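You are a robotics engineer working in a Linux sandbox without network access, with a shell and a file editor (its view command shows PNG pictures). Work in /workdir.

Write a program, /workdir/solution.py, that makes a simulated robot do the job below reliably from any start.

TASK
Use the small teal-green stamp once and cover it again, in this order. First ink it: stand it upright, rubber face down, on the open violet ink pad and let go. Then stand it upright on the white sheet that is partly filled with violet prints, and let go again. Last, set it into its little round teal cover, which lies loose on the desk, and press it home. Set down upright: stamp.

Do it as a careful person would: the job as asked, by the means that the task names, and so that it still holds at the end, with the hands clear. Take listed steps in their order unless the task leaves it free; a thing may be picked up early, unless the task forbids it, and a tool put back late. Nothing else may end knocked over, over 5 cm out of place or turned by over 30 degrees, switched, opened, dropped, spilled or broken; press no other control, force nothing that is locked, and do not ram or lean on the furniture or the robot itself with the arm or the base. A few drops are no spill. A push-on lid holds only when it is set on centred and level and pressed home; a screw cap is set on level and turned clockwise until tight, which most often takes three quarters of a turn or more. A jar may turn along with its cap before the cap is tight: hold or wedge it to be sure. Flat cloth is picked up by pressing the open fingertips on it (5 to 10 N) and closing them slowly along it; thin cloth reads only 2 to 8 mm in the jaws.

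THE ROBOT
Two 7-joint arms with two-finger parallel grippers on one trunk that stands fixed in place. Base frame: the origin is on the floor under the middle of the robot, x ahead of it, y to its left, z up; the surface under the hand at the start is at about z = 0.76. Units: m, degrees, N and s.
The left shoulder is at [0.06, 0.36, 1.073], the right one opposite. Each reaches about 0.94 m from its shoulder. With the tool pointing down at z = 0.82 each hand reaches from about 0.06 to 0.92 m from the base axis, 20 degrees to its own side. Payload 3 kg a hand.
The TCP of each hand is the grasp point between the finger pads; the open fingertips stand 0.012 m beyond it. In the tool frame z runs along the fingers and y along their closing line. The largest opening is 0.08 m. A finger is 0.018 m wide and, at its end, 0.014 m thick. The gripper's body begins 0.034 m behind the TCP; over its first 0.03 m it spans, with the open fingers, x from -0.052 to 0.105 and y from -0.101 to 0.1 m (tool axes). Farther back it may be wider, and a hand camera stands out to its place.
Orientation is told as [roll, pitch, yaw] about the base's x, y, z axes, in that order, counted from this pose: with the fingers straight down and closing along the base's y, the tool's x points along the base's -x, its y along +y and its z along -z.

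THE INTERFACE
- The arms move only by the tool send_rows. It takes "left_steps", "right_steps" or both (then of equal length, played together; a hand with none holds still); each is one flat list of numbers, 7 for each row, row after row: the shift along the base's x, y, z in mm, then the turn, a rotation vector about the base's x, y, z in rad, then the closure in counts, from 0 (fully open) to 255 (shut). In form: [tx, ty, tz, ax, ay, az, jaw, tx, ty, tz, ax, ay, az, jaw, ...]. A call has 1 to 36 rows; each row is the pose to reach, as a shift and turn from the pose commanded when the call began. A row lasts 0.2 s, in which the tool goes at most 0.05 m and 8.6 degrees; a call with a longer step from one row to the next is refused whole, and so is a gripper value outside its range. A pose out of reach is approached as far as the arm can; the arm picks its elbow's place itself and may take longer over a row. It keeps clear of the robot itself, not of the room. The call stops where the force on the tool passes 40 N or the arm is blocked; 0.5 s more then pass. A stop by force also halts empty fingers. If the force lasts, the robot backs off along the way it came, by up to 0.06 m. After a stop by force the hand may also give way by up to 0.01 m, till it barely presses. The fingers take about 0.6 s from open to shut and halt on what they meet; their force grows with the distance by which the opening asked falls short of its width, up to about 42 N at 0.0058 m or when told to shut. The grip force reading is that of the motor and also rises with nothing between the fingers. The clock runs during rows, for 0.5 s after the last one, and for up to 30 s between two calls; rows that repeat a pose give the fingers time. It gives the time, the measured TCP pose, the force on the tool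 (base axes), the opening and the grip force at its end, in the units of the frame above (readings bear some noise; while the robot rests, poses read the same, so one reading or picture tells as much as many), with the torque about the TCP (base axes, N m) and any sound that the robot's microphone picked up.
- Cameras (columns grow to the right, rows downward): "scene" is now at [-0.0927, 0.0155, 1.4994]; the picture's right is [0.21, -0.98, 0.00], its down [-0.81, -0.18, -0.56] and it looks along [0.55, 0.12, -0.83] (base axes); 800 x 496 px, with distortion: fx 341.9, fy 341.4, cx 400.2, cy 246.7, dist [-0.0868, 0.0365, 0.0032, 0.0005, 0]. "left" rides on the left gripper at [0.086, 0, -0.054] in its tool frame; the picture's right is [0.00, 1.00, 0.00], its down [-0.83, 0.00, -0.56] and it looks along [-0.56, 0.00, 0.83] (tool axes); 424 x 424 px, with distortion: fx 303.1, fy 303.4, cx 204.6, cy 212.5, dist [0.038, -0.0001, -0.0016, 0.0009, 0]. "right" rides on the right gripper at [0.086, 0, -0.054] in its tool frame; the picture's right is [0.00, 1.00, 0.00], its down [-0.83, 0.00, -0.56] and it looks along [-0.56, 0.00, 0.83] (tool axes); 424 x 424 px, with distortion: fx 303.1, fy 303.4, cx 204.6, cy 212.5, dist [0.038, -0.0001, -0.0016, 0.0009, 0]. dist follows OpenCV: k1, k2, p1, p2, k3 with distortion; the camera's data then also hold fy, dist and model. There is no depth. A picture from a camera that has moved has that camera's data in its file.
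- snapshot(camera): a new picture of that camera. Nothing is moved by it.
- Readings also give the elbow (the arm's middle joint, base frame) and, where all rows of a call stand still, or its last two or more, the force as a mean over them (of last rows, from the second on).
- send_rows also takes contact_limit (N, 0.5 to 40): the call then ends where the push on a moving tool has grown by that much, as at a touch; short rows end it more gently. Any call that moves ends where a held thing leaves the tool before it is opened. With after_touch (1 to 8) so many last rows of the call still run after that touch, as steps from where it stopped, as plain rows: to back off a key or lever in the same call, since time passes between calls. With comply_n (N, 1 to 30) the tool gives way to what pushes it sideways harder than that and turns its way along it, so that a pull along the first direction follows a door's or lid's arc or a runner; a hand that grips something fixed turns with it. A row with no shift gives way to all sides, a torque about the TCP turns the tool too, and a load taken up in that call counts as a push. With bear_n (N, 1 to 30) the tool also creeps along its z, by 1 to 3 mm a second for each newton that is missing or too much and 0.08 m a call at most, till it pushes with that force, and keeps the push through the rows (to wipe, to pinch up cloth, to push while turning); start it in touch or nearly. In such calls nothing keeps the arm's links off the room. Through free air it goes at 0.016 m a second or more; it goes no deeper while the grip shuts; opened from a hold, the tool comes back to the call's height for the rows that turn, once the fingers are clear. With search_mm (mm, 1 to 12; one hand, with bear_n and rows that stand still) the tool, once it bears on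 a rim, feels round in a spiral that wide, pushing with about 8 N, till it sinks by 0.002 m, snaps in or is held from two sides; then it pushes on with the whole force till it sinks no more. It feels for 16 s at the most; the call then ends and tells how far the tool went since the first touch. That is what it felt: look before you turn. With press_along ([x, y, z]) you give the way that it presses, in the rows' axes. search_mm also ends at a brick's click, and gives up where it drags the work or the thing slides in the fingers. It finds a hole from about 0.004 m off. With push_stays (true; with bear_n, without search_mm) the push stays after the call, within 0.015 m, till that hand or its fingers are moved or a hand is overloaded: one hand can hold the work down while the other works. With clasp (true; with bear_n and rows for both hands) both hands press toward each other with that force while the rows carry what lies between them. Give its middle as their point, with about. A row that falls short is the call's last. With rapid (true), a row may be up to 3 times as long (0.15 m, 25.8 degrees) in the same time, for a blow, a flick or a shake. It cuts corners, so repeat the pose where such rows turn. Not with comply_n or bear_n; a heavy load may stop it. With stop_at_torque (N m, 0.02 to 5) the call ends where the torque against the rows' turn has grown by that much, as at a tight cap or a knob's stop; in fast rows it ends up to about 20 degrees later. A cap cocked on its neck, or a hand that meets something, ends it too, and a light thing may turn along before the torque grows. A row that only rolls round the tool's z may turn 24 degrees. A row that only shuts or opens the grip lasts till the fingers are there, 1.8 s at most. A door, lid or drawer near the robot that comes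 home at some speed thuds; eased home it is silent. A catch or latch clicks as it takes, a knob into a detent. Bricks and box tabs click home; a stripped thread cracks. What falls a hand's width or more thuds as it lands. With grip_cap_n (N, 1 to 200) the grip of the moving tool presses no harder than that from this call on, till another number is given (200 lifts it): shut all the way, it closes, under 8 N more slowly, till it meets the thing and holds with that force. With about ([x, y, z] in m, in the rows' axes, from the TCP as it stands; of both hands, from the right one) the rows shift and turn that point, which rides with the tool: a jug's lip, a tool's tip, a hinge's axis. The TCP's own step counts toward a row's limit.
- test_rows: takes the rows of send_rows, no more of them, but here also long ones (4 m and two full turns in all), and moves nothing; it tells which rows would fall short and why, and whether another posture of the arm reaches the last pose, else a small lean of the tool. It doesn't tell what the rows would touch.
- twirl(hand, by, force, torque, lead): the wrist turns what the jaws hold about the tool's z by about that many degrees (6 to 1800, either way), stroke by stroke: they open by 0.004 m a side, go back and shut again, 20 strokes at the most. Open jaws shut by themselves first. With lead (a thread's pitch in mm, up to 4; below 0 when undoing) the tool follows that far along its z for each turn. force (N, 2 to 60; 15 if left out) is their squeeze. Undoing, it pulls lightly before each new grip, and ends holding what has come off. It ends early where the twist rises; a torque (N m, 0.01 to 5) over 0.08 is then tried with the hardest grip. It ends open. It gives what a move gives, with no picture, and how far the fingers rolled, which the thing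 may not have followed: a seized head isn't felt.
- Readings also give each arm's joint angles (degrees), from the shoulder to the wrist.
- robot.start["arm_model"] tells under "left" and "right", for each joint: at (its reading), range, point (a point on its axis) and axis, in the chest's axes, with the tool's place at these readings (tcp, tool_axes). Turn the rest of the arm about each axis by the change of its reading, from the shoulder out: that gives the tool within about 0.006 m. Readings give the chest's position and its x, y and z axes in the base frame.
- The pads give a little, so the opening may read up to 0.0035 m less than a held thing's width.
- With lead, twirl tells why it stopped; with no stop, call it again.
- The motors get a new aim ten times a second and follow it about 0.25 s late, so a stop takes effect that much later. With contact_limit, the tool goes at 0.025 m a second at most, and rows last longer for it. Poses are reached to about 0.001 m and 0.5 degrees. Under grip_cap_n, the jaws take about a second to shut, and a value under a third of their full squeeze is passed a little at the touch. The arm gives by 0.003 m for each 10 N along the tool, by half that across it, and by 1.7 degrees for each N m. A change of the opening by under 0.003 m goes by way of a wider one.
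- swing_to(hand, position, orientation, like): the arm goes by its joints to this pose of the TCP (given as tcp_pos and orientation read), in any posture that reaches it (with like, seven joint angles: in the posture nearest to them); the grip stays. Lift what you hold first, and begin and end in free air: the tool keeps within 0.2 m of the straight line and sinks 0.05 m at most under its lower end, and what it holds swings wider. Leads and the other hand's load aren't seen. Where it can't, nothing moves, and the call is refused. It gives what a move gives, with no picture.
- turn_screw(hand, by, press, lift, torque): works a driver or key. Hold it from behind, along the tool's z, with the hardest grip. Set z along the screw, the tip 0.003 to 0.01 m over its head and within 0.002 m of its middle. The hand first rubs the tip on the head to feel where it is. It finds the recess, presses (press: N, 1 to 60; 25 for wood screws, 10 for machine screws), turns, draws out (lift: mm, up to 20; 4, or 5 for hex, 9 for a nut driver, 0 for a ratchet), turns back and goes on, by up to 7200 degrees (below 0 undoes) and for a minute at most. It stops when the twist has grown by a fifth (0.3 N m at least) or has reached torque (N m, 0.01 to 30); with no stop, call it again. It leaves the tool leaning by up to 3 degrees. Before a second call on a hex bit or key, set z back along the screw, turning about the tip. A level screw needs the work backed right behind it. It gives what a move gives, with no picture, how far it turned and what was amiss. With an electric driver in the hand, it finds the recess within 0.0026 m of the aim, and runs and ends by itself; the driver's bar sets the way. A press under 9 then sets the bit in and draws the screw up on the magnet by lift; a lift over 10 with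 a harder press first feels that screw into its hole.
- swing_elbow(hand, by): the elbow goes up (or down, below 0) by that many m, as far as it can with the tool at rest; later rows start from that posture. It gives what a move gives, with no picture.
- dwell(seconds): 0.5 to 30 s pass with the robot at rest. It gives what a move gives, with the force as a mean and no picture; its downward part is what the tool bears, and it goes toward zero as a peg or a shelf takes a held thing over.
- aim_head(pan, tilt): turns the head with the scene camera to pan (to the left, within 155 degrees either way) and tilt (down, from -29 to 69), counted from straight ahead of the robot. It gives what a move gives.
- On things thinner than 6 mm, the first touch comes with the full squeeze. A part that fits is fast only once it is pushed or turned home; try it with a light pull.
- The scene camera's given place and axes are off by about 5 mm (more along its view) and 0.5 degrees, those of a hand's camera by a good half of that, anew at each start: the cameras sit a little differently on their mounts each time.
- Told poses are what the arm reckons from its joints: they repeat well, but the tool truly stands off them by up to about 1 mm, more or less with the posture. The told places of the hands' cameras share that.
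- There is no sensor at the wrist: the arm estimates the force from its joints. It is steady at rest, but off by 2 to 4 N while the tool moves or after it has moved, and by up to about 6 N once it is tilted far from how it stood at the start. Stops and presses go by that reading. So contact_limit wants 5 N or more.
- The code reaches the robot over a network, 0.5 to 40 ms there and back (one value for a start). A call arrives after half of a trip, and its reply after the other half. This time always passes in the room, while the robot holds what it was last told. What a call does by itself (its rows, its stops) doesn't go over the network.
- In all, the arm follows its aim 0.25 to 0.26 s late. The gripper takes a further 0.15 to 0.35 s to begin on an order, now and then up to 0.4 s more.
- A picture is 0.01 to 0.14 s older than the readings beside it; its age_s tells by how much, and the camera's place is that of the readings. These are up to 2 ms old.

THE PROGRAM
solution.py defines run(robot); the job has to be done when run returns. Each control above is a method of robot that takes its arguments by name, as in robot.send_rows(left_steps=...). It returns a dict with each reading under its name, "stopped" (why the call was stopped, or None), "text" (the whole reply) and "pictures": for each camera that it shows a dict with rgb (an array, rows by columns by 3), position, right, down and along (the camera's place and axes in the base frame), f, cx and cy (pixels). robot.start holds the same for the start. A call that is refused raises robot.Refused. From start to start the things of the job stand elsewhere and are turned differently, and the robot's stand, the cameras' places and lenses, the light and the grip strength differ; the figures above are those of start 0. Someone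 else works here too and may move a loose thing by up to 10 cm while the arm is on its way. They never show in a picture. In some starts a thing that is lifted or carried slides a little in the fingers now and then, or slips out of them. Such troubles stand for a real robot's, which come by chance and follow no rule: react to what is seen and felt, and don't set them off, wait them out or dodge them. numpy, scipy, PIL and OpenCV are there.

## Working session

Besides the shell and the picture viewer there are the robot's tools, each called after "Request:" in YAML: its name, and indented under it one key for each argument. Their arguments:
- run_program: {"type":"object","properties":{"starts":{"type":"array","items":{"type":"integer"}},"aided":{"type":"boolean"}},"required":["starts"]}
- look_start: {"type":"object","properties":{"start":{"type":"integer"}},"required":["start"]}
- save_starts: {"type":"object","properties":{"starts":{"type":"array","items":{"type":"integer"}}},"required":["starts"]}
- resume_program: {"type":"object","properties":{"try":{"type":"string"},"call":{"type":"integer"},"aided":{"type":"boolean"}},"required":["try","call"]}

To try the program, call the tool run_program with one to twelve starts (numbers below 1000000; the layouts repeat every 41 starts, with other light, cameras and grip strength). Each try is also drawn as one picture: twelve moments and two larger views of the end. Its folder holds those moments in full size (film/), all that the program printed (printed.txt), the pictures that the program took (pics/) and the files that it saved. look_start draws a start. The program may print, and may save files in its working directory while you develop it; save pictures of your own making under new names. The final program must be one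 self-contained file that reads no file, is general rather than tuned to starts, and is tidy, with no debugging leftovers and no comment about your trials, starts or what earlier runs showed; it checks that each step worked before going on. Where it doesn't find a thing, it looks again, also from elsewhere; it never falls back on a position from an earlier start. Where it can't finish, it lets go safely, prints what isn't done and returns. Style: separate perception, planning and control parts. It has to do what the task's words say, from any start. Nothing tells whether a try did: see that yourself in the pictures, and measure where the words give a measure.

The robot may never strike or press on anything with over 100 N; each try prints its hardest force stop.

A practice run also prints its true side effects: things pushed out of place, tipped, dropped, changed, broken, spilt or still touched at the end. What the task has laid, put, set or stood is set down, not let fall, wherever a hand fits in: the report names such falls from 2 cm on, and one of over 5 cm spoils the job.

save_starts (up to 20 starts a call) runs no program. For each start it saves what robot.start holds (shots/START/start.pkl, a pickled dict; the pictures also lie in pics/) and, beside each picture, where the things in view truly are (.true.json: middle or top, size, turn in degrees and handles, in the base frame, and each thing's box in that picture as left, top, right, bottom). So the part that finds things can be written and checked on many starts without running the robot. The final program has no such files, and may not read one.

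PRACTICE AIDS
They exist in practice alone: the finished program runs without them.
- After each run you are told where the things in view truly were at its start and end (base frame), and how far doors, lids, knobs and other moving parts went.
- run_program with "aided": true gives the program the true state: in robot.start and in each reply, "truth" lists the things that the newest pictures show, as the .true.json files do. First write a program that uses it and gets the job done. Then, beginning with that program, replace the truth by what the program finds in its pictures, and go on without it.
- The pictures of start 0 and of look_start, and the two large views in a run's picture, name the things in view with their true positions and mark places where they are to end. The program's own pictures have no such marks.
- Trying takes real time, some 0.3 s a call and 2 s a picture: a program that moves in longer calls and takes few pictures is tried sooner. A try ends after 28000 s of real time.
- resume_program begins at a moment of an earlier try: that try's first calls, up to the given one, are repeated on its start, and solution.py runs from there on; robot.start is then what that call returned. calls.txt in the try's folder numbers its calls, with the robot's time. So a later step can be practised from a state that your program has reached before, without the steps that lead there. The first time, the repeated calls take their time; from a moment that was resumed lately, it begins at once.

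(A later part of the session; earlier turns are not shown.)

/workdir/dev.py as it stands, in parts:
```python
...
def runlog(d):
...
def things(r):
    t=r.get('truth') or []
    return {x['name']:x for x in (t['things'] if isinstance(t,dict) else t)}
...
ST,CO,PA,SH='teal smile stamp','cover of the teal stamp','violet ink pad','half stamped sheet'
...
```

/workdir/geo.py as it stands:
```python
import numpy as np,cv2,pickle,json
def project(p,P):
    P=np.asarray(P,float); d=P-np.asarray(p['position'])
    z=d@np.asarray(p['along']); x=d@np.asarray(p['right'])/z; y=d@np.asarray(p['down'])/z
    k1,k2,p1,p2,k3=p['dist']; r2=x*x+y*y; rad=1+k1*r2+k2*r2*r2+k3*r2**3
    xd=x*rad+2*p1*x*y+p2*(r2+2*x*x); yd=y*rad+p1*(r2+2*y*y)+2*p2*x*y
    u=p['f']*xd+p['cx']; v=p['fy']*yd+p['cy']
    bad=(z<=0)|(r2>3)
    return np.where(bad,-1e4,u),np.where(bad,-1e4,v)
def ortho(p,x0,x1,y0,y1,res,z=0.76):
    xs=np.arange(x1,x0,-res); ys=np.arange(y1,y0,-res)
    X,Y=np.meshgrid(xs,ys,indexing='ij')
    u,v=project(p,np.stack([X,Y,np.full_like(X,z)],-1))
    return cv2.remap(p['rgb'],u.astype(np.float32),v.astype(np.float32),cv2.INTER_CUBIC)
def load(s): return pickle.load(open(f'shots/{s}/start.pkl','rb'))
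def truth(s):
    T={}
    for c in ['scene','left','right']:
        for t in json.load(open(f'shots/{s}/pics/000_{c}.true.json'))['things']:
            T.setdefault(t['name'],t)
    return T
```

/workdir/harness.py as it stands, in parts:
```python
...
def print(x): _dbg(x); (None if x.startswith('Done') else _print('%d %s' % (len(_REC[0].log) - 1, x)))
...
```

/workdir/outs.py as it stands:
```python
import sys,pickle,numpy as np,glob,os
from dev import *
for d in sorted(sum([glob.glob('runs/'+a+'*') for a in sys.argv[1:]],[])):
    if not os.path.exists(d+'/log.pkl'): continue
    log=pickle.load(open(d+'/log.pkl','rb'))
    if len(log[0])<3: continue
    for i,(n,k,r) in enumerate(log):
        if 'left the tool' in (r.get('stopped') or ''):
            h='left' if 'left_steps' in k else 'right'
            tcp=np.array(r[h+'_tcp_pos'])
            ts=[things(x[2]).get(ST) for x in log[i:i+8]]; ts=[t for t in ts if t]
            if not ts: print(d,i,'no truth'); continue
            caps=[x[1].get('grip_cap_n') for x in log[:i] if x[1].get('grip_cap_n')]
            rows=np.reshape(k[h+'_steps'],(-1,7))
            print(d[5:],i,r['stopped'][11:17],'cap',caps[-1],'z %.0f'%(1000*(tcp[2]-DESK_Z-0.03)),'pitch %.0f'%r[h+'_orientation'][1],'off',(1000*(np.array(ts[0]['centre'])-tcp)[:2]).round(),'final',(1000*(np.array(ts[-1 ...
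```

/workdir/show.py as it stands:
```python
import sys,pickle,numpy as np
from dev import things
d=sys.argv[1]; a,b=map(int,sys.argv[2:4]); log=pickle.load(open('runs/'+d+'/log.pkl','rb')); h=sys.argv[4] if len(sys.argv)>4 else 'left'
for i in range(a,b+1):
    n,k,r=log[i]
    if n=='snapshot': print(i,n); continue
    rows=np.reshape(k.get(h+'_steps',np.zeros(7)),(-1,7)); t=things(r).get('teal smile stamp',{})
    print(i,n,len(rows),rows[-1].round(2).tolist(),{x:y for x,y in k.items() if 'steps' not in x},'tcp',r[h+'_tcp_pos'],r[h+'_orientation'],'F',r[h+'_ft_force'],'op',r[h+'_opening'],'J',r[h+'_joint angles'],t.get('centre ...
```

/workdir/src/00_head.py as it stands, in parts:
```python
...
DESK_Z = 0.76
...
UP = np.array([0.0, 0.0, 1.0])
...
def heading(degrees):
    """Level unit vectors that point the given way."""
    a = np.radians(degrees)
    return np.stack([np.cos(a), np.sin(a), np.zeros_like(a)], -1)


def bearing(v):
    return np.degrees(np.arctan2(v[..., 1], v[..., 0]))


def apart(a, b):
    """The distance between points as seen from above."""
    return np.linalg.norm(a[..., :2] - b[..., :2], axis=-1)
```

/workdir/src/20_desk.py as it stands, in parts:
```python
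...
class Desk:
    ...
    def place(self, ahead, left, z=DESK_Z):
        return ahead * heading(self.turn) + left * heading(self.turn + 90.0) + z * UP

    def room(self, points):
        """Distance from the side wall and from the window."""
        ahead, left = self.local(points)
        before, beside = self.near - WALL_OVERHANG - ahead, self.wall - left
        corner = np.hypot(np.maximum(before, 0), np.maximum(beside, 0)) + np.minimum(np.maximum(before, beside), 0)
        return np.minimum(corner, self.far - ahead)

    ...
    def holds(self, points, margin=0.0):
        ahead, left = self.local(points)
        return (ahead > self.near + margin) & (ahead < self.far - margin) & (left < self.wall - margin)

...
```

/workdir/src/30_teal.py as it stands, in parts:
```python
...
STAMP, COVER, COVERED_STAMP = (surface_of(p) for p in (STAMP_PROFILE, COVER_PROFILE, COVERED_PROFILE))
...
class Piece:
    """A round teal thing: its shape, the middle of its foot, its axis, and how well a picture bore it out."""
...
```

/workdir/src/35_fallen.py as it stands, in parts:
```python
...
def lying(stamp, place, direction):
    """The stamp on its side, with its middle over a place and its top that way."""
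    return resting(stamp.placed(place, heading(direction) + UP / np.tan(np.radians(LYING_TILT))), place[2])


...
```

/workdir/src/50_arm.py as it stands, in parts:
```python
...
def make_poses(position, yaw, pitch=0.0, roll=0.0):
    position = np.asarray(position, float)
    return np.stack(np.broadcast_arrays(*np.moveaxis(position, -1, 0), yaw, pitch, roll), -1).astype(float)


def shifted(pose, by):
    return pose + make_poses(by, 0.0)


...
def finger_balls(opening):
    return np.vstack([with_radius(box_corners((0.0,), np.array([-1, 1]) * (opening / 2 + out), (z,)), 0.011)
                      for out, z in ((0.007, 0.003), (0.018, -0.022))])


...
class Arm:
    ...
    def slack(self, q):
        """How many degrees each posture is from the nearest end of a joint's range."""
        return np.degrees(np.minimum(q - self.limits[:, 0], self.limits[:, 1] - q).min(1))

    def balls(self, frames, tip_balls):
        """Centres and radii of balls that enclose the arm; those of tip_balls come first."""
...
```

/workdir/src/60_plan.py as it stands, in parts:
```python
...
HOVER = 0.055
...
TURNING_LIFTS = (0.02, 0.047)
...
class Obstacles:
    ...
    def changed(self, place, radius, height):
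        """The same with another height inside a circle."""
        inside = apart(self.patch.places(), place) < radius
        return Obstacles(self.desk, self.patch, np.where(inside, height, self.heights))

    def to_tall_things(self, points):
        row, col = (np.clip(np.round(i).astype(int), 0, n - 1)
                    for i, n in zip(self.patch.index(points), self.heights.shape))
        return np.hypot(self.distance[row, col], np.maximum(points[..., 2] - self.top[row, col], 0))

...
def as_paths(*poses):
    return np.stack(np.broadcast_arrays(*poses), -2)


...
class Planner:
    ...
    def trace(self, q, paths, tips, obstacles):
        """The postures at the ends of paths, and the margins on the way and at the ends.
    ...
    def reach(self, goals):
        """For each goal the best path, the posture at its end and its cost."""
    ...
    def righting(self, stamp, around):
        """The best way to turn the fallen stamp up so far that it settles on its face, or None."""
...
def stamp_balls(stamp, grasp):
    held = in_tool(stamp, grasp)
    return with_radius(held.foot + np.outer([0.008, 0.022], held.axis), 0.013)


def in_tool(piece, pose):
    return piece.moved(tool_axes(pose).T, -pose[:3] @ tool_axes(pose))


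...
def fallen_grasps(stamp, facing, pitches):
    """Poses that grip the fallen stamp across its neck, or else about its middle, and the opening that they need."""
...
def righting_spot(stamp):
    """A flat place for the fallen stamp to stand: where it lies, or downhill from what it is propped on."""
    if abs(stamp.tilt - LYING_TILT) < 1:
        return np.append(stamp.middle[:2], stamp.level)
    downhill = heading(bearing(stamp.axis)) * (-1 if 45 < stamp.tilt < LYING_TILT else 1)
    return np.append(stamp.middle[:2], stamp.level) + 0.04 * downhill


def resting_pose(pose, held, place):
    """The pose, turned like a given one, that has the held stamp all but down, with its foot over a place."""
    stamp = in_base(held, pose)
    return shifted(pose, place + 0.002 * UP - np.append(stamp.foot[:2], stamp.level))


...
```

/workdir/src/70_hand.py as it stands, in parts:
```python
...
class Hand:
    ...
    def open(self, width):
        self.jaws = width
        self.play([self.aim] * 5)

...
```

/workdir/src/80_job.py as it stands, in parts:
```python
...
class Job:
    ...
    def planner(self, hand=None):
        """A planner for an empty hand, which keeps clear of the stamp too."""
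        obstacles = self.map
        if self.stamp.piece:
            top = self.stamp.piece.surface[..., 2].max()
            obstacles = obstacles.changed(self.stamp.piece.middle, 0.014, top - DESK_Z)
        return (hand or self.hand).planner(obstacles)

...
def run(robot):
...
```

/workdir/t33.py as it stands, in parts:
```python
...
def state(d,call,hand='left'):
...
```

Request:
run_program:
  starts: [60,61,62,63,64,65,66,67,68,69,70,71]
  aided: true

```text
start 60: the program ran to its end; ended at 494 s after 236 calls; force stops 0; side effects: none; picture: runs/033_start60/film.png
truly, at the start (base frame, m): teal smile stamp middle [0.729, 0.234, 0.78], turned 178.0 degrees; violet ink pad middle [0.604, 0.3, 0.766], turned -24.0 degrees; half stamped sheet middle [0.673, -0.091, 0.76], its own corners [[0.513, -0.005, 0.76], [0.539, -0.214, 0.76], [0.834, -0.177, 0.76], [0.808, 0.031, 0.761]], 100% lying open; cover of the teal stamp middle [0.887, 0.224, 0.763], turned 39.0 degrees; lid of the violet ink pad middle [0.75, 0.3, 0.766], turned -90.0 degrees; pink wink stamp middle [0.688, 0.035, 0.782], turned -50.0 degrees; cream heart stamp middle [0.721, 0.041, 0.782], turned -100.0 degrees; cover of the pink stamp middle [0.688, 0.035, 0.763], turned -50.0 degrees; cover of the cream stamp middle [0.721, 0.041, 0.763], turned -100.0 degrees
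truly, at the end (base frame, m): teal smile stamp middle [0.888, 0.225, 0.782], turned -137.0 degrees; violet ink pad middle [0.605, 0.3, 0.766], turned -24.0 degrees; half stamped sheet middle [0.674, -0.091, 0.76], its own corners [[0.512, -0.007, 0.76], [0.541, -0.215, 0.76], [0.835, -0.175, 0.76], [0.807, 0.033, 0.761]], 100% lying open; cover of the teal stamp middle [0.888, 0.225, 0.763], turned 39.0 degrees; lid of the red ink pad middle [0.59, -0.63, 0.77], turned -86.0 degrees; red ink pad middle [0.59, -0.628, 0.766], turned -86.0 degrees; lid of the green ink pad middle [0.585, -0.75, 0.77], turned -93.0 degrees; green ink pad middle [0.585, -0.748, 0.766], turned -93.0 degrees
23 Trying to ink the stamp: the stamp is not where it was.
58 Trying to stamp the sheet: the left arm was stopped in row 19 (left hand): the held thing left the tool; the commanded pose is now the measured one.
83 Trying to stamp the sheet: the stamp does not stand yet.
99 Trying to stamp the sheet: the stamp does not stand yet.
115 Trying to stamp the sheet: the stamp does not stand yet.
131 Trying to stamp the sheet: the stamp does not stand yet.
144 Trying to stamp the sheet: the left arm was stopped in row 11 (left hand): the held thing left the tool; the commanded pose is now the measured one.
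171 Trying to stamp the sheet: the right arm was stopped in row 10 (right hand): the held thing left the tool; the commanded pose is now the measured one.
236 calls, pictures 67, cpu 45

start 61: the program ran to its end; ended at 139 s after 77 calls; force stops 0; side effects: none; picture: runs/033_start61/film.png
truly, at the start (base frame, m): teal smile stamp middle [0.583, 0.124, 0.78], turned -21.0 degrees; violet ink pad middle [0.488, 0.051, 0.766], turned -177.0 degrees; half stamped sheet middle [0.623, -0.141, 0.76], its own corners [[0.463, -0.055, 0.76], [0.489, -0.264, 0.76], [0.784, -0.227, 0.76], [0.758, -0.019, 0.761]], 100% lying open; cover of the teal stamp middle [0.593, 0.18, 0.763], turned 94.0 degrees; lid of the violet ink pad middle [0.7, 0.25, 0.766], turned -90.0 degrees; pink wink stamp middle [0.638, -0.015, 0.782], turned -50.0 degrees; cover of the pink stamp middle [0.638, -0.015, 0.763], turned -50.0 degrees; cream heart stamp middle [0.671, -0.009, 0.782], turned -100.0 degrees; cover of the cream stamp middle [0.671, -0.009, 0.763], turned -100.0 degrees
truly, at the end (base frame, m): teal smile stamp middle [0.594, 0.18, 0.782], turned -6.0 degrees; violet ink pad middle [0.488, 0.051, 0.766], turned -177.0 degrees; half stamped sheet middle [0.629, -0.138, 0.76], its own corners [[0.47, -0.051, 0.76], [0.494, -0.26, 0.76], [0.789, -0.225, 0.76], [0.765, -0.017, 0.761]], 100% lying open; cover of the teal stamp middle [0.594, 0.18, 0.763], turned 94.0 degrees; lid of the red ink pad middle [0.54, -0.68, 0.77], turned -86.0 degrees; red ink pad middle [0.54, -0.678, 0.766], turned -86.0 degrees; lid of the violet ink pad middle [0.7, 0.25, 0.766], turned -90.0 degrees
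77 calls, pictures 24, cpu 13

start 62: the program ran to its end; ended at 148 s after 77 calls; force stops 0; side effects: none; picture: runs/033_start62/film.png
truly, at the start (base frame, m): teal smile stamp middle [0.617, 0.327, 0.78], turned 131.0 degrees; violet ink pad middle [0.632, 0.247, 0.766], turned 73.0 degrees; half stamped sheet middle [0.673, -0.141, 0.76], its own corners [[0.513, -0.055, 0.76], [0.539, -0.264, 0.76], [0.834, -0.227, 0.76], [0.808, -0.019, 0.761]], 100% lying open; cover of the teal stamp middle [0.818, 0.103, 0.763], turned -135.0 degrees; pink wink stamp middle [0.688, -0.015, 0.782], turned -50.0 degrees; lid of the violet ink pad middle [0.75, 0.25, 0.766], turned -90.0 degrees; cream heart stamp middle [0.721, -0.009, 0.782], turned -100.0 degrees; cover of the pink stamp middle [0.688, -0.015, 0.763], turned -50.0 degrees; cover of the cream stamp middle [0.721, -0.009, 0.763], turned -100.0 degrees
truly, at the end (base frame, m): teal smile stamp middle [0.818, 0.103, 0.782], turned 101.0 degrees; violet ink pad middle [0.633, 0.247, 0.766], turned 73.0 degrees; half stamped sheet middle [0.672, -0.141, 0.76], its own corners [[0.512, -0.053, 0.76], [0.536, -0.262, 0.76], [0.831, -0.228, 0.76], [0.807, -0.019, 0.761]], 100% lying open; cover of the teal stamp middle [0.818, 0.103, 0.763], turned -135.0 degrees; lid of the red ink pad middle [0.59, -0.68, 0.77], turned -86.0 degrees; red ink pad middle [0.59, -0.678, 0.766], turned -86.0 degrees
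77 calls, pictures 24, cpu 13

start 63: the program ran to its end; ended at 150 s after 78 calls; force stops 0; side effects: none; picture: runs/033_start63/film.png
truly, at the start (base frame, m): teal smile stamp middle [0.58, 0.115, 0.78], turned 78.0 degrees; violet ink pad middle [0.489, 0.245, 0.766], turned 47.0 degrees; half stamped sheet middle [0.623, -0.141, 0.76], its own corners [[0.463, -0.055, 0.76], [0.489, -0.264, 0.76], [0.784, -0.227, 0.76], [0.758, -0.019, 0.761]], 100% lying open; cover of the teal stamp middle [0.704, 0.045, 0.763], turned 150.0 degrees; pink wink stamp middle [0.638, -0.015, 0.782], turned -50.0 degrees; lid of the violet ink pad middle [0.7, 0.25, 0.766], turned -90.0 degrees; cream heart stamp middle [0.671, -0.009, 0.782], turned -100.0 degrees; cover of the pink stamp middle [0.638, -0.015, 0.763], turned -50.0 degrees; cover of the cream stamp middle [0.671, -0.009, 0.763], turned -100.0 degrees
truly, at the end (base frame, m): teal smile stamp middle [0.704, 0.045, 0.782], turned 59.0 degrees; violet ink pad middle [0.49, 0.245, 0.766], turned 47.0 degrees; half stamped sheet middle [0.624, -0.141, 0.76], its own corners [[0.464, -0.054, 0.76], [0.489, -0.263, 0.76], [0.784, -0.227, 0.76], [0.759, -0.019, 0.761]], 100% lying open; cover of the teal stamp middle [0.704, 0.045, 0.763], turned 150.0 degrees; lid of the red ink pad middle [0.54, -0.68, 0.77], turned -86.0 degrees; red ink pad middle [0.54, -0.678, 0.766], turned -86.0 degrees; lid of the violet ink pad middle [0.7, 0.25, 0.766], turned -90.0 degrees
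78 calls, pictures 24, cpu 14

start 64: the program ran to its end; ended at 187 s after 102 calls; force stops 0; side effects: none; picture: runs/033_start64/film.png
truly, at the start (base frame, m): teal smile stamp middle [0.732, 0.23, 0.78], turned 82.0 degrees; violet ink pad middle [0.555, 0.083, 0.766], turned 83.0 degrees; half stamped sheet middle [0.673, -0.091, 0.76], its own corners [[0.513, -0.005, 0.76], [0.539, -0.214, 0.76], [0.834, -0.177, 0.76], [0.808, 0.031, 0.761]], 100% lying open; cover of the teal stamp middle [0.867, 0.172, 0.763], turned -41.0 degrees; pink wink stamp middle [0.688, 0.035, 0.782], turned -50.0 degrees; lid of the violet ink pad middle [0.75, 0.3, 0.766], turned -90.0 degrees; cover of the pink stamp middle [0.688, 0.035, 0.763], turned -50.0 degrees; cream heart stamp middle [0.721, 0.041, 0.782], turned -100.0 degrees; cover of the cream stamp middle [0.721, 0.041, 0.763], turned -100.0 degrees
truly, at the end (base frame, m): teal smile stamp middle [0.867, 0.172, 0.782], turned 65.0 degrees; violet ink pad middle [0.555, 0.082, 0.766], turned 83.0 degrees; half stamped sheet middle [0.665, -0.087, 0.76], its own corners [[0.504, -0.004, 0.76], [0.533, -0.212, 0.76], [0.827, -0.171, 0.76], [0.798, 0.037, 0.761]], 100% lying open; cover of the teal stamp middle [0.867, 0.172, 0.763], turned -41.0 degrees; lid of the red ink pad middle [0.59, -0.63, 0.77], turned -86.0 degrees; red ink pad middle [0.59, -0.628, 0.766], turned -86.0 degrees; lid of the green ink pad middle [0.585, -0.75, 0.77], turned -93.0 degrees
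23 Trying to ink the stamp: the stamp is not where it was.
75 Trying to cover the stamp: the left arm was stopped in row 20 (left hand): the held thing left the tool; the commanded pose is now the measured one.
102 calls, pictures 33, cpu 17

start 65: the program ran to its end; ended at 152 s after 80 calls; force stops 0; side effects: none; picture: runs/033_start65/film.png
truly, at the start (base frame, m): teal smile stamp middle [0.752, 0.138, 0.78], turned -133.0 degrees; violet ink pad middle [0.577, 0.149, 0.766], turned -32.0 degrees; half stamped sheet middle [0.673, -0.191, 0.76], its own corners [[0.513, -0.105, 0.76], [0.539, -0.314, 0.76], [0.834, -0.277, 0.76], [0.808, -0.069, 0.761]], 100% lying open; cover of the teal stamp middle [0.773, 0.069, 0.763], turned 170.0 degrees; lid of the violet ink pad middle [0.75, 0.2, 0.766], turned -90.0 degrees; pink wink stamp middle [0.688, -0.065, 0.782], turned -50.0 degrees; cover of the pink stamp middle [0.688, -0.065, 0.763], turned -50.0 degrees; cream heart stamp middle [0.721, -0.059, 0.782], turned -100.0 degrees; cover of the cream stamp middle [0.721, -0.059, 0.763], turned -100.0 degrees
truly, at the end (base frame, m): teal smile stamp middle [0.773, 0.068, 0.782], turned -134.0 degrees; violet ink pad middle [0.577, 0.149, 0.766], turned -32.0 degrees; half stamped sheet middle [0.672, -0.191, 0.76], its own corners [[0.512, -0.104, 0.76], [0.537, -0.313, 0.76], [0.832, -0.277, 0.76], [0.807, -0.069, 0.761]], 100% lying open; cover of the teal stamp middle [0.773, 0.068, 0.763], turned 170.0 degrees; lid of the red ink pad middle [0.59, -0.73, 0.77], turned -86.0 degrees; red ink pad middle [0.59, -0.728, 0.766], turned -86.0 degrees
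80 calls, pictures 25, cpu 14

start 66: the program ran to its end; ended at 145 s after 78 calls; force stops 0; side effects: none; picture: runs/033_start66/film.png
truly, at the start (base frame, m): teal smile stamp middle [0.807, 0.259, 0.78], turned -81.0 degrees; violet ink pad middle [0.691, 0.101, 0.766], turned 129.0 degrees; half stamped sheet middle [0.623, -0.141, 0.76], its own corners [[0.463, -0.055, 0.76], [0.489, -0.264, 0.76], [0.784, -0.227, 0.76], [0.758, -0.019, 0.761]], 100% lying open; cover of the teal stamp middle [0.571, 0.26, 0.763], turned 50.0 degrees; pink wink stamp middle [0.638, -0.015, 0.782], turned -50.0 degrees; cream heart stamp middle [0.671, -0.009, 0.782], turned -100.0 degrees; cover of the pink stamp middle [0.638, -0.015, 0.763], turned -50.0 degrees; cover of the cream stamp middle [0.671, -0.009, 0.763], turned -100.0 degrees; lid of the violet ink pad middle [0.7, 0.25, 0.766], turned -90.0 degrees
truly, at the end (base frame, m): teal smile stamp middle [0.571, 0.26, 0.782], turned -80.0 degrees; violet ink pad middle [0.691, 0.101, 0.766], turned 129.0 degrees; half stamped sheet middle [0.62, -0.139, 0.76], its own corners [[0.462, -0.049, 0.76], [0.483, -0.258, 0.76], [0.778, -0.229, 0.76], [0.757, -0.02, 0.761]], 100% lying open; cover of the teal stamp middle [0.571, 0.26, 0.763], turned 50.0 degrees; lid of the red ink pad middle [0.54, -0.68, 0.77], turned -86.0 degrees; red ink pad middle [0.54, -0.678, 0.766], turned -86.0 degrees; lid of the violet ink pad middle [0.7, 0.25, 0.766], turned -90.0 degrees
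78 calls, pictures 24, cpu 14

start 67: the program ran to its end; ended at 345 s after 180 calls; force stops 0; side effects: none; picture: runs/033_start67/film.png
truly, at the start (base frame, m): teal smile stamp middle [0.624, 0.191, 0.78], turned 104.0 degrees; violet ink pad middle [0.582, 0.056, 0.766], turned 157.0 degrees; half stamped sheet middle [0.673, -0.141, 0.76], its own corners [[0.513, -0.055, 0.76], [0.539, -0.264, 0.76], [0.834, -0.227, 0.76], [0.808, -0.019, 0.761]], 100% lying open; cover of the teal stamp middle [0.89, -0.133, 0.763], turned 140.0 degrees; lid of the violet ink pad middle [0.75, 0.25, 0.766], turned -90.0 degrees; pink wink stamp middle [0.688, -0.015, 0.782], turned -50.0 degrees; cover of the pink stamp middle [0.688, -0.015, 0.763], turned -50.0 degrees; cream heart stamp middle [0.721, -0.009, 0.782], turned -100.0 degrees; cover of the cream stamp middle [0.721, -0.009, 0.763], turned -100.0 degrees
truly, at the end (base frame, m): teal smile stamp middle [0.89, -0.132, 0.782], turned 69.0 degrees; violet ink pad middle [0.583, 0.056, 0.766], turned 158.0 degrees; half stamped sheet middle [0.662, -0.134, 0.76], its own corners [[0.512, -0.031, 0.76], [0.515, -0.241, 0.76], [0.812, -0.236, 0.76], [0.809, -0.026, 0.761]], 100% lying open; cover of the teal stamp middle [0.89, -0.132, 0.763], turned 140.0 degrees
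75 Trying to cover the stamp: the right arm was stopped in row 12 (right hand): the held thing left the tool; the commanded pose is now the measured one.
94 Trying to cover the stamp: the right arm was stopped in row 12 (right hand): the held thing left the tool; the commanded pose is now the measured one.
113 Trying to cover the stamp: the right arm was stopped in row 7 (right hand): the held thing left the tool; the commanded pose is now the measured one.
133 Trying to cover the stamp: the right arm was stopped in row 7 (right hand): the held thing left the tool; the commanded pose is now the measured one.
149 Trying to cover the stamp: the right arm was stopped in row 12 (right hand): the held thing left the tool; the commanded pose is now the measured one.
180 calls, pictures 56, cpu 25

start 68: the program ran to its end; ended at 186 s after 97 calls; force stops 0; side effects: none; picture: runs/033_start68/film.png
truly, at the start (base frame, m): teal smile stamp middle [0.58, 0.412, 0.78], turned -75.0 degrees; violet ink pad middle [0.538, 0.164, 0.766], turned -106.0 degrees; half stamped sheet middle [0.673, -0.091, 0.76], its own corners [[0.513, -0.005, 0.76], [0.539, -0.214, 0.76], [0.834, -0.177, 0.76], [0.808, 0.031, 0.761]], 100% lying open; cover of the teal stamp middle [0.683, 0.221, 0.763], turned -26.0 degrees; pink wink stamp middle [0.688, 0.035, 0.782], turned -50.0 degrees; cover of the pink stamp middle [0.688, 0.035, 0.763], turned -50.0 degrees; cream heart stamp middle [0.721, 0.041, 0.782], turned -100.0 degrees; cover of the cream stamp middle [0.721, 0.041, 0.763], turned -100.0 degrees; lid of the violet ink pad middle [0.75, 0.3, 0.766], turned -90.0 degrees
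truly, at the end (base frame, m): teal smile stamp middle [0.683, 0.22, 0.782], turned -117.0 degrees; violet ink pad middle [0.538, 0.164, 0.766], turned -106.0 degrees; half stamped sheet middle [0.681, -0.077, 0.76], its own corners [[0.534, 0.03, 0.76], [0.532, -0.18, 0.76], [0.829, -0.183, 0.76], [0.831, 0.027, 0.761]], 100% lying open; cover of the teal stamp middle [0.683, 0.22, 0.763], turned -26.0 degrees; lid of the red ink pad middle [0.59, -0.63, 0.77], turned -86.0 degrees; red ink pad middle [0.59, -0.628, 0.766], turned -86.0 degrees; lid of the green ink pad middle [0.585, -0.75, 0.77], turned -93.0 degrees
48 Trying to stamp the sheet: the left arm was stopped in row 8 (left hand): the held thing left the tool; the commanded pose is now the measured one.
97 calls, pictures 30, cpu 16

start 69: the program ran to its end; ended at 178 s after 92 calls; force stops 0; side effects: none; picture: runs/033_start69/film.png
truly, at the start (base frame, m): teal smile stamp middle [0.816, 0.191, 0.78], turned 161.0 degrees; violet ink pad middle [0.694, 0.074, 0.766], turned -158.0 degrees; half stamped sheet middle [0.723, -0.141, 0.76], its own corners [[0.563, -0.055, 0.76], [0.589, -0.264, 0.76], [0.884, -0.227, 0.76], [0.858, -0.019, 0.761]], 100% lying open; cover of the teal stamp middle [0.942, 0.246, 0.763], turned -97.0 degrees; pink wink stamp middle [0.738, -0.015, 0.782], turned -50.0 degrees; cover of the pink stamp middle [0.738, -0.015, 0.763], turned -50.0 degrees; cream heart stamp middle [0.771, -0.009, 0.782], turned -100.0 degrees; cover of the cream stamp middle [0.771, -0.009, 0.763], turned -100.0 degrees; lid of the violet ink pad middle [0.8, 0.25, 0.766], turned -90.0 degrees
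truly, at the end (base frame, m): teal smile stamp middle [0.942, 0.245, 0.782], turned 146.0 degrees; violet ink pad middle [0.695, 0.074, 0.766], turned -158.0 degrees; half stamped sheet middle [0.725, -0.143, 0.76], its own corners [[0.563, -0.059, 0.76], [0.591, -0.267, 0.76], [0.886, -0.227, 0.76], [0.858, -0.019, 0.761]], 100% lying open; cover of the teal stamp middle [0.942, 0.245, 0.763], turned -97.0 degrees; lid of the red ink pad middle [0.64, -0.68, 0.77], turned -86.0 degrees; red ink pad middle [0.64, -0.678, 0.766], turned -86.0 degrees
56 Trying to cover the stamp: neither arm has a way to move the stamp.
92 calls, pictures 28, cpu 16

start 70: the program ran to its end; ended at 142 s after 80 calls; force stops 0; side effects: none; picture: runs/033_start70/film.png
truly, at the start (base frame, m): teal smile stamp middle [0.661, 0.19, 0.78], turned 100.0 degrees; violet ink pad middle [0.665, 0.077, 0.766], turned -90.0 degrees; half stamped sheet middle [0.673, -0.141, 0.76], its own corners [[0.513, -0.055, 0.76], [0.539, -0.264, 0.76], [0.834, -0.227, 0.76], [0.808, -0.019, 0.761]], 100% lying open; cover of the teal stamp middle [0.547, 0.064, 0.763], turned -2.0 degrees; pink wink stamp middle [0.688, -0.015, 0.782], turned -50.0 degrees; cover of the pink stamp middle [0.688, -0.015, 0.763], turned -50.0 degrees; cream heart stamp middle [0.721, -0.009, 0.782], turned -100.0 degrees; cover of the cream stamp middle [0.721, -0.009, 0.763], turned -100.0 degrees; lid of the violet ink pad middle [0.75, 0.25, 0.766], turned -90.0 degrees
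truly, at the end (base frame, m): teal smile stamp middle [0.547, 0.065, 0.782], turned 96.0 degrees; violet ink pad middle [0.666, 0.077, 0.766], turned -90.0 degrees; half stamped sheet middle [0.673, -0.141, 0.76], its own corners [[0.513, -0.055, 0.76], [0.538, -0.263, 0.76], [0.833, -0.227, 0.76], [0.808, -0.019, 0.761]], 100% lying open; cover of the teal stamp middle [0.547, 0.065, 0.763], turned -2.0 degrees; lid of the red ink pad middle [0.59, -0.68, 0.77], turned -86.0 degrees; red ink pad middle [0.59, -0.678, 0.766], turned -86.0 degrees
80 calls, pictures 25, cpu 14

start 71: the program ran to its end; ended at 168 s after 89 calls; force stops 0; side effects: none; picture: runs/033_start71/film.png
truly, at the start (base frame, m): teal smile stamp middle [0.785, 0.161, 0.78], turned -132.0 degrees; violet ink pad middle [0.572, 0.257, 0.766], turned -44.0 degrees; half stamped sheet middle [0.673, -0.141, 0.76], its own corners [[0.513, -0.055, 0.76], [0.539, -0.264, 0.76], [0.834, -0.227, 0.76], [0.808, -0.019, 0.761]], 100% lying open; cover of the teal stamp middle [0.54, 0.067, 0.763], turned 73.0 degrees; pink wink stamp middle [0.688, -0.015, 0.782], turned -50.0 degrees; cream heart stamp middle [0.721, -0.009, 0.782], turned -100.0 degrees; lid of the violet ink pad middle [0.75, 0.25, 0.766], turned -90.0 degrees; cover of the pink stamp middle [0.688, -0.015, 0.763], turned -50.0 degrees; cover of the cream stamp middle [0.721, -0.009, 0.763], turned -100.0 degrees
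truly, at the end (base frame, m): teal smile stamp middle [0.541, 0.068, 0.782], turned -111.0 degrees; violet ink pad middle [0.572, 0.257, 0.766], turned -44.0 degrees; half stamped sheet middle [0.671, -0.139, 0.76], its own corners [[0.512, -0.051, 0.76], [0.535, -0.26, 0.76], [0.83, -0.228, 0.76], [0.807, -0.019, 0.761]], 100% lying open; cover of the teal stamp middle [0.541, 0.068, 0.763], turned 73.0 degrees; lid of the red ink pad middle [0.59, -0.68, 0.77], turned -86.0 degrees; red ink pad middle [0.59, -0.678, 0.766], turned -86.0 degrees
23 Trying to ink the stamp: the stamp is not where it was.
89 calls, pictures 29, cpu 15
```

```bash
cd /workdir && python outs.py 033; sed -n '/\[58/,/\[144/p' runs/033_start60/debug.txt | grep -v "lost False" | cut -c1-150; echo; grep -n "plan_carry\|Trying" runs/033_start69/debug.txt runs/033_start67/debug.txt | cut -c1-150
```

```text
033_start60 58 row 19 cap 5.0 z 27 pitch -0 off [20. 24.] final [20. 24.] z 11 tilt 101
033_start60 144 row 11 cap 5.0 z 8 pitch -18 off [-6.  1.] final [-6.  1.] z 10 tilt 101
033_start60 171 row 10 cap 5.0 z 12 pitch -8 off [-0. -2.] final [-0. -2.] z 11 tilt 101
033_start64 75 row 20 cap 5.0 z 29 pitch -18 off [-11. -30.] final [-11. -30.] z 20 tilt 0
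033_start67 75 row 12 cap 5.0 z 28 pitch -25 off [-43.  -5.] final [-43.  -5.] z 20 tilt 0
033_start67 94 row 12 cap 5.0 z 26 pitch -25 off [-50.  -5.] final [-50.  -5.] z 20 tilt 0
033_start67 113 row 7  cap 5.0 z 27 pitch -25 off [-38.  -3.] final [-38.  -3.] z 20 tilt 0
033_start67 133 row 7  cap 5.0 z 26 pitch -25 off [-14.   2.] final [-14.   2.] z 20 tilt 0
033_start67 149 row 12 cap 5.0 z 28 pitch -25 off [-55.  -9.] final [-55.  -9.] z 20 tilt 0
   [58 send_rows] stopped in row 19 (left hand): the held thing left the tool; the commanded pose is now the
Trying to stamp the sheet: the left arm was stopped in row 19 (left hand): the held thing left the tool; the commanded pose is now the measured one.
   66 find lost True [655.5 140.8 774.2] tilt 101 level 0 err [ 1.4  2.7 -0.5] true tilt 101
   70 find lost True [654.9 140.7 774.2] tilt 101 level 0 err [ 0.8  2.6 -0.5] true tilt 101
   70 plan_carry left pitch 18>18 yaw 98>-21 z 0.796 cost 109
   72 find stamp True [654.9 140.7 774.2] tilt 101 sup 0.00 err [ 0.8  2.6 -0.5] true tilt 101
   75 find stamp True [654.9 140.7 774.2] tilt 101 sup 0.00 err [ 0.8  2.6 -0.5] true tilt 101
Trying to stamp the sheet: the stamp does not stand yet.
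   88 find lost True [676.1 117.1 774.2] tilt 101 level 0 err [ 2.6  0.8 -0.5] true tilt 101
   88 plan_carry left pitch 0>0 yaw 72>68 z 0.796 cost 48
   90 find stamp True [676.1 117.1 774.2] tilt 101 sup 0.00 err [ 2.6  0.8 -0.5] true tilt 101
   93 find stamp True [676.1 117.1 774.2] tilt 101 sup 0.00 err [ 2.6  0.8 -0.5] true tilt 101
Trying to stamp the sheet: the stamp does not stand yet.
  104 find lost True [674.6 114.3 774.2] tilt 101 level 0 err [ 1.8 -0.1 -0.5] true tilt 101
  104 plan_carry left pitch 0>0 yaw 66>71 z 0.796 cost 47
  106 find stamp True [674.6 114.3 774.2] tilt 101 sup 0.00 err [ 1.8 -0.1 -0.5] true tilt 101
  109 find stamp True [674.6 114.3 774.2] tilt 101 sup 0.00 err [ 1.8 -0.1 -0.5] true tilt 101
Trying to stamp the sheet: the stamp does not stand yet.
  120 find lost True [649.2 160.  774.2] tilt 101 level 0 err [ 0.9  0.1 -0.5] true tilt 101
  120 plan_carry left pitch -18>-18 yaw 41>46 z 0.796 cost 50
  122 find stamp True [649.2 160.  774.2] tilt 101 sup 0.00 err [ 0.9  0.1 -0.5] true tilt 101
  125 find stamp True [649.2 160.  774.2] tilt 101 sup 0.00 err [ 0.9  0.1 -0.5] true tilt 101
Trying to stamp the sheet: the stamp does not stand yet.
  136 find lost True [673.2 209.3 774.2] tilt 101 level 0 err [ 1.5  0.1 -0.5] true tilt 101
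  136 plan_carry left pitch -18>-18 yaw 45>41 z 0.796 cost 50
  138 find stamp True [673.2 209.3 774.2] tilt 101 sup 0.00 err [ 1.5  0.1 -0.5] true tilt 101
  141 find stamp True [673.2 209.3 774.2] tilt 101 sup 0.00 err [ 1.5  0.1 -0.5] true tilt 101
   [144 send_rows] stopped in row 11 (left hand): the held thing left the tool; the commanded pose is now the

runs/033_start69/debug.txt:7:   21 plan_carry left pitch 0>0 yaw 75>75 z 0.818 cost 14
runs/033_start69/debug.txt:16:   38 plan_carry left pitch 0>0 yaw 75>60 z 0.818 cost 10
runs/033_start69/debug.txt:25:Trying to cover the stamp: neither arm has a way to move the stamp.
runs/033_start69/debug.txt:28:   61 plan_carry left pitch 44>44 yaw -165>-165 z 0.818 cost 96
runs/033_start67/debug.txt:7:   21 plan_carry left pitch 0>0 yaw 75>75 z 0.818 cost 14
runs/033_start67/debug.txt:16:   38 plan_carry left pitch 0>0 yaw 75>60 z 0.818 cost 9
runs/033_start67/debug.txt:26:   67 plan_carry right pitch -25>-25 yaw 60>45 z 0.818 cost 42
runs/033_start67/debug.txt:30:Trying to cover the stamp: the right arm was stopped in row 12 (right hand): the held thing left the tool; the commanded
runs/033_start67/debug.txt:35:   86 plan_carry right pitch -25>-25 yaw 75>45 z 0.818 cost 40
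runs/033_start67/debug.txt:39:Trying to cover the stamp: the right arm was stopped in row 12 (right hand): the held thing left the tool; the commanded
runs/033_start67/debug.txt:44:  105 plan_carry right pitch -25>-25 yaw 75>45 z 0.818 cost 39
runs/033_start67/debug.txt:48:Trying to cover the stamp: the right arm was stopped in row 7 (right hand): the held thing left the tool; the commanded 
runs/033_start67/debug.txt:53:  125 plan_carry right pitch -25>-25 yaw 75>45 z 0.818 cost 39
runs/033_start67/debug.txt:57:Trying to cover the stamp: the right arm was stopped in row 7 (right hand): the held thing left the tool; the commanded 
runs/033_start67/debug.txt:60:  141 plan_carry right pitch -25>-25 yaw 75>45 z 0.818 cost 38
runs/033_start67/debug.txt:64:Trying to cover the stamp: the right arm was stopped in row 12 (right hand): the held thing left the tool; the commanded
runs/033_start67/debug.txt:69:  160 plan_carry right pitch -25>-25 yaw 60>45 z 0.818 cost 37Traceback (most recent call last):
  File "/workdir/outs.py", line 15, in <module>
    print(d[5:],i,r['stopped'][11:17],'cap',caps[-1],'z %.0f'%(1000*(tcp[2]-DESK_Z-0.03)),'pitch %.0f'%r[h+'_orientation'][1],'off',(1000*(np.array(ts[0]['centre'])-tcp)[:2]).round(),'final',(1000*(np.array(ts[-1]['centre'])-tcp)[:2]).round(),'z %.0f'%(1000*(ts[-1]['centre'][2]-DESK_Z)),'tilt',ts[-1].get('tilt'))
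                                            ~~~~^^^^
IndexError: list index out of range
```

```bash
cd /workdir && cat > t41.py <<'E'
import glob,pickle,os,collections
S=collections.defaultdict(list)
for d in sorted(glob.glob('runs/0[123]*')):
    if not os.path.exists(d+'/log.pkl'): continue
    log=pickle.load(open(d+'/log.pkl','rb'))
    if len(log[0])<3: continue
    caps=[k['grip_cap_n'] for n,k,r in log if 'grip_cap_n' in k]
    outs=sum('left the tool' in (r.get('stopped') or '') for n,k,r in log)
    if caps: S[(d[5:8],min(caps))].append('%s:%d'%(d.split('start')[1],outs) if outs else '')
for k,v in S.items(): print(k,len(v),' '.join(x for x in v if x))
E
python t41.py; cat t33.py; python show.py 033_start67 70 76 right | cut -c1-260
```

```text
('011', 25.0) 1 
('013', 25.0) 4 
('019', 25.0) 12 2:1
('021', 25.0) 2 3:1
('022', 25.0) 10 2:3 5:1 7:1 8:1 9:2
('023', 25.0) 2 
('024', 25.0) 2 
('025', 25.0) 2 
('026', 25.0) 12 13:1 21:2 26:1
('027', 25.0) 12 22:1 23:1 24:1 27:1 30:1
('028', 25.0) 12 22:1 24:1 3:1 33:2 35:1 36:1 38:3 39:1
('029', 5.0) 4 24:3 38:2
('030', 5.0) 11 41:2 45:3 47:2 49:1
('031', 5.0) 12 22:3 24:3 38:1 41:1 52:4
('032', 5.0) 12 10:3 24:1 3:1 34:1 41:1 59:1 6:2
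('033', 5.0) 12 60:3 64:1 67:5 68:2
import sys
from dev import *
def state(d,call,hand='left'):
    S=[s for s in calibrated('runs/'+d) if s[0]=='left'][:5]; views=[s[1] for s in S]
    desk=find_desk(views); patch=Obstacles(desk).patch; ob=Obstacles(desk,patch,tall_things(views,desk,patch))
    for view in views:
        for piece,_ in find_pieces(view,desk): ob=ob.changed(piece.middle,0.024,0.0)
    log=pickle.load(open('runs/'+d+'/log.pkl','rb')); r=log[call][2]; st=log[0][2]; T={}
    for x in log[:call+1]: T.update(things(x[2]))
    arm=Arm(st['arm_model'][hand],st['chest position'],st['chest axes']); o=r[hand+'_orientation']
    return desk,ob,T,Planner(arm,np.radians(r[hand+'_joint angles']),np.array([*r[hand+'_tcp_pos'],o[2],o[1],o[0]]),0.08,ob)
if __name__=='__main__':
    desk,ob,T,P=state('030_start52',20)
    print(desk,true_desk(T)); foot=np.array(T[ST]['centre'])-0.02*UP
    print(P.route_to_rest(0.14),P.route_to_rest(-0.14))
    goals=make_poses(P.arm.shoulder+[0.36,0,0.03]+np.outer(0.14-np.arange(0,.36,.07),[0,1,0]),0.0)
    for w in P.ways(goals): print(P.trace(P.joints,w,P.fingers,ob)[1])
    print(P.arm.follow(P.joints[None],P.pose[None])[2],P.arm.follow(P.joints[None],P.pose[None],0)[2])
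    print(P.carry(foot,np.array(T[PA]['centre'])+0.006*UP,ob))
70 send_rows 5 [0.71, -0.42, -15.0, 0.0, 0.0, 0.0, 95.62] {} tcp [0.6027, -0.1609, 0.8299] [0.0, -25.0, 60.0] F [1.5, 1.1, -0.3] op 0.0501 J [-21.6, 32.4, 38.0, 132.5, 0.1, 4.6, -51.2] [0.602, -0.161, 0.78] 0 
71 send_rows 17 [0.11, -0.42, -39.9, 0.0, 0.0, 0.0, 95.62] {'contact_limit': 10.0} tcp [0.6027, -0.1611, 0.7903] [0.0, -25.0, 60.0] F [-0.2, 0.6, -1.8] op 0.0501 J [-17.7, 37.9, 33.4, 130.7, -1.4, 0.5, -51.6] [0.602, -0.161, 0.78] 0 
72 snapshot
73 send_rows 5 [-0.29, -0.73, -0.3, 0.0, 0.0, 0.0, 95.62] {'contact_limit': 10.0} tcp [0.6026, -0.1619, 0.7902] [0.0, -25.0, 60.0] F [-0.3, 0.4, -1.3] op 0.0501 J [-17.9, 37.9, 33.5, 130.8, -1.5, 0.5, -51.6] [0.602, -0.161, 0.78] 0 
74 send_rows 10 [0.0, 0.0, 0.0, 0.0, 0.0, 0.0, 255.0] {'grip_cap_n': 5.0} tcp [0.6026, -0.1619, 0.7902] [0.0, -25.0, 60.0] F [0.8, -0.3, -1.7] op 0.0201 J [-17.9, 37.9, 33.5, 130.8, -1.5, 0.5, -51.6] [0.602, -0.161, 0.78] 0 
75 send_rows 20 [243.85, 28.8, 27.8, 0.0, -0.0, -0.26, 255.0] {} tcp [0.6947, -0.1515, 0.8182] [0.0, -25.0, 44.9] F [2.0, 1.0, -0.3] op 0.0 J [-4.0, 39.2, 21.8, 115.1, 2.3, 6.6, -36.6] [0.652, -0.156, 0.78] 0 stopped in row 12 (right hand): the held
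76 send_rows 5 [0.0, 0.0, 0.0, 0.0, 0.0, 0.0, 95.62] {} tcp [0.6942, -0.1514, 0.8178] [0.0, -25.0, 44.9] F [-0.6, 0.6, -0.1] op 0.0495 J [-3.9, 39.3, 21.7, 115.0, 2.3, 6.7, -36.6] [0.652, -0.156, 0.78] 0 
```

```bash
cd /workdir && cat > t42.py <<'E'
from t33 import *
for call,foot,yaw in ((87,[676.1,117.1],None),(103,[674.6,114.3],None),(119,[649.2,160],None),(135,[673.2,209.3],None)):
    desk,ob,T,P=state('033_start60',call)
    t=T[ST]; m=np.array(t['centre']); f=np.array([*foot,774.2])/1000
    st=lying(Piece(STAMP,m,UP),np.array([*m[:2],.76]),bearing(m-f))
    P.obstacles=ob.changed(m,0.014,0.026)
    print(call,'J',np.degrees(P.joints).round(),'axis',round(bearing(st.axis)),'inward',round(bearing(P.arm.shoulder-m)),'dist %.2f'%apart(m,P.arm.shoulder),'tall %.3f'%ob.to_tall_things(m),'wall %.2f'%desk.room(m))
    for dd in (0,-5,5,-10,10):
        s2=lying(st,np.array([*m[:2],.76]),bearing(st.axis)+dd); c=P.righting(s2,ob); print('   ',dd,None if c is None else (round(c.cost),c.hold.grasp[3:5].round(),c.transfer[-1,3:5].round()),[round(h.cost) for h in P.holds(s2,180,[-22],ob)],end='')
    print()
E
python t42.py
```

```text
87 J [ 18.  24.   7. 108.  -2.  49.  50.] axis 167 inward 158 dist 0.64 tall 0.080 wall 0.38
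    0 (143, array([-13., -22.]), array([32., 58.])) [48]    -5 (143, array([-18., -22.]), array([27., 58.])) [48]    5 (142, array([ -8., -22.]), array([37., 58.])) [47]    -10 (145, array([-23., -22.]), array([37., 58.])) [49]    10 (141, array([ -3., -22.]), array([27., 58.])) [47]
103 J [ 17.  26.   9. 106.  -2.  50.  65.] axis 159 inward 158 dist 0.64 tall 0.080 wall 0.38
    0 (146, array([-21., -22.]), array([39., 58.])) [50]    -5 (147, array([-26., -22.]), array([34., 58.])) [51]    5 (145, array([-16., -22.]), array([29., 58.])) [50]    -10 (148, array([-31., -22.]), array([29., 58.])) [52]    10 (144, array([-11., -22.]), array([34., 58.])) [49]
119 J [ 14.  19.   9. 116.  -2.  46.  65.] axis 163 inward 161 dist 0.60 tall 0.127 wall 0.33
    0 (144, array([-17., -22.]), array([-47.,  58.])) [50]    -5 (145, array([-22., -22.]), array([ 8., 58.])) [51]    5 (144, array([-12., -22.]), array([-42.,  58.])) [50]    -10 (145, array([-27., -22.]), array([-42.,  58.])) [51]    10 (143, array([ -7., -22.]), array([ 8., 58.])) [49]
135 J [  8.  21.  11. 113.  -3.  47.  66.] axis 167 inward 166 dist 0.61 tall 0.166 wall 0.29
    0 (144, array([-13., -22.]), array([-43.,  58.])) [50]    -5 (145, array([-18., -22.]), array([-48.,  58.])) [51]    5 (144, array([ -8., -22.]), array([22., 58.])) [50]    -10 (146, array([-23., -22.]), array([-53.,  58.])) [51]    10 (143, array([ -3., -22.]), array([27., 58.])) [49]
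```

```bash
cd /workdir && cat > replay.py <<'E'
import dev
from dev import *
class Stop(BaseException): pass
class Replay:
    class Refused(Exception): pass
    def __init__(s,log,upto): s.log=log; s.i=0; s.upto=upto; s.start=log[0][2]
    def __getattr__(s,name):
        def call(**k):
            if s.i>=s.upto: raise Stop()
            s.i+=1; n,kk,r=s.log[s.i]; assert n==name,(s.i,n,name); return r
        return call
def replay(d,upto):
    """The job as it was when about to make call upto+1."""
    log=runlog('runs/'+d); jobs=[]; init=Job.__init__
    def grab(self,robot): init(self,robot); jobs.append(self)
    Job.__init__=grab; dev.print=lambda *a:None
    try: run(Replay(log,upto))
    except Stop: pass
    Job.__init__=init; del dev.print
    T={}
    for x in log[:upto+1]: T.update(things(x[2]))
    return jobs[0],T
E
cat > t42.py <<'E'
from replay import *
job,T=replay('033_start60',88)
st=job.stamp.piece; P=job.planner(); print(st.foot,st.tilt,bearing(st.axis),job.hand.aim,job.map.to_tall_things(st.middle))
print(P.righting(st,job.map)); H=P.holds(st,180,[-22],job.map); print([h.cost for h in H])
grasps,op=fallen_grasps(st,180,[-22]); print(op); hov=shifted(grasps,HOVER*UP); paths,q,cost=P.reach(hov); print(cost, P.trace(q,as_paths(hov,grasps),finger_balls(op),job.map)[1])
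h=job.map.heights; r,c=np.nonzero(h); p=job.map.patch.place(r,c); k=apart(p,st.middle)<0.16; print(np.unique(np.round(np.column_stack([p[k,:2],h[r,c][k]])*50)/50,axis=0))
E
python t42.py
```

```text
[0.676 0.117 0.774] 101.0 162.80893701048564 [ 0.627  0.092  0.924 23.2    1.9    0.   ] 0.0758946638440411
None
[np.float64(48.63822566587825)]
0.03049805651341116
[7.04  inf] [0.007 0.014]
[[0.68 0.02 0.04]
 [0.68 0.04 0.04]
 [0.7  0.02 0.04]
 [0.7  0.04 0.04]
 [0.72 0.04 0.04]
 [0.72 0.06 0.04]
 [0.74 0.04 0.04]]
```

```bash
cd /workdir && cat >> t42.py <<'E'
hold=H[0]; grasp=hold.grasp; swings=np.arange(-180.0, 181.0, 15.0); stamp=st; around=job.map; spot=righting_spot(st); tip=80
print(grasp, np.degrees(hold.joints).round())
forward = heading(grasp[3]) @ heading(bearing(stamp.axis))
turns = make_poses(np.zeros(3), grasp[3] + swings, grasp[4] - forward * tip)
ends = np.array([resting_pose(pose, in_tool(stamp, grasp), spot) for pose in turns])
tips = np.vstack([finger_balls(hold.opening), stamp_balls(stamp, grasp)])
for lift in TURNING_LIFTS:
    paths = as_paths(grasp, shifted(grasp, lift * UP), shifted(ends, lift * UP), ends)
    q, least, last = P.trace(hold.joints, paths, tips, around)
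    print(np.round(1000*np.maximum(least,-.099),1)); print(np.round(1000*np.maximum(last,-.099),1))
c,r=P.arm.balls(P.arm.forward(q),tips); print(ends[14], (c[14,:,2]-r-DESK_Z)[len(tips):].argmin(),(c[14,:,2]-r-DESK_Z)[len(tips):].min(),P.arm.slack(q).round())
E
python t42.py | tail -8
```

```text
 [0.72 0.06 0.04]
 [0.74 0.04 0.04]]
[  0.645   0.127   0.776 -17.191 -22.      0.   ] [ 20.  39.  -2. 120. -26.  -1.  27.]
[-99.  -26.7 -24.4 -22.2 -19.6 -17.3 -14.6 -12.3  -9.8 -99.  -99.  -99.  -99.  -99.  -99.  -28.7 -59.9 -65.9 -58.3 -51.7 -49.2 -51.9 -43.8 -40.5 -99. ]
[-99.    6.3   6.3   6.3 -10.  -10.    6.3   6.3  -5.  -99.  -99.  -99.  -99.  -99.  -99.  -25.9 -58.  -65.9 -58.3 -51.7 -49.2 -51.9 -43.8 -12.6 -99. ]
[-99.  -18.1 -16.1 -14.  -12.  -10.   -7.7  -5.7  -5.  -99.  -99.  -99.  -99.  -99.  -99.  -31.1 -59.3 -64.8 -56.7 -49.2 -45.  -44.  -35.  -18.7 -99. ]
[-99.    6.3   6.3   6.3 -10.  -10.    6.3   6.3  -5.  -99.  -99.  -99.  -99.  -99.  -99.  -25.3 -56.1 -64.8 -56.7 -49.2 -45.  -44.  -35.   -3.7 -99. ]
[ 0.654  0.122  0.798 12.809 58.     0.   ] 31 0.03859874033785338 [ 0. 19. 40. 59. 56. 52. 46. 39. 30. 23. 23. 26.  0.  0.  0. 23. 35. 42. 48. 52. 54. 54. 28.  0.  0.]
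```

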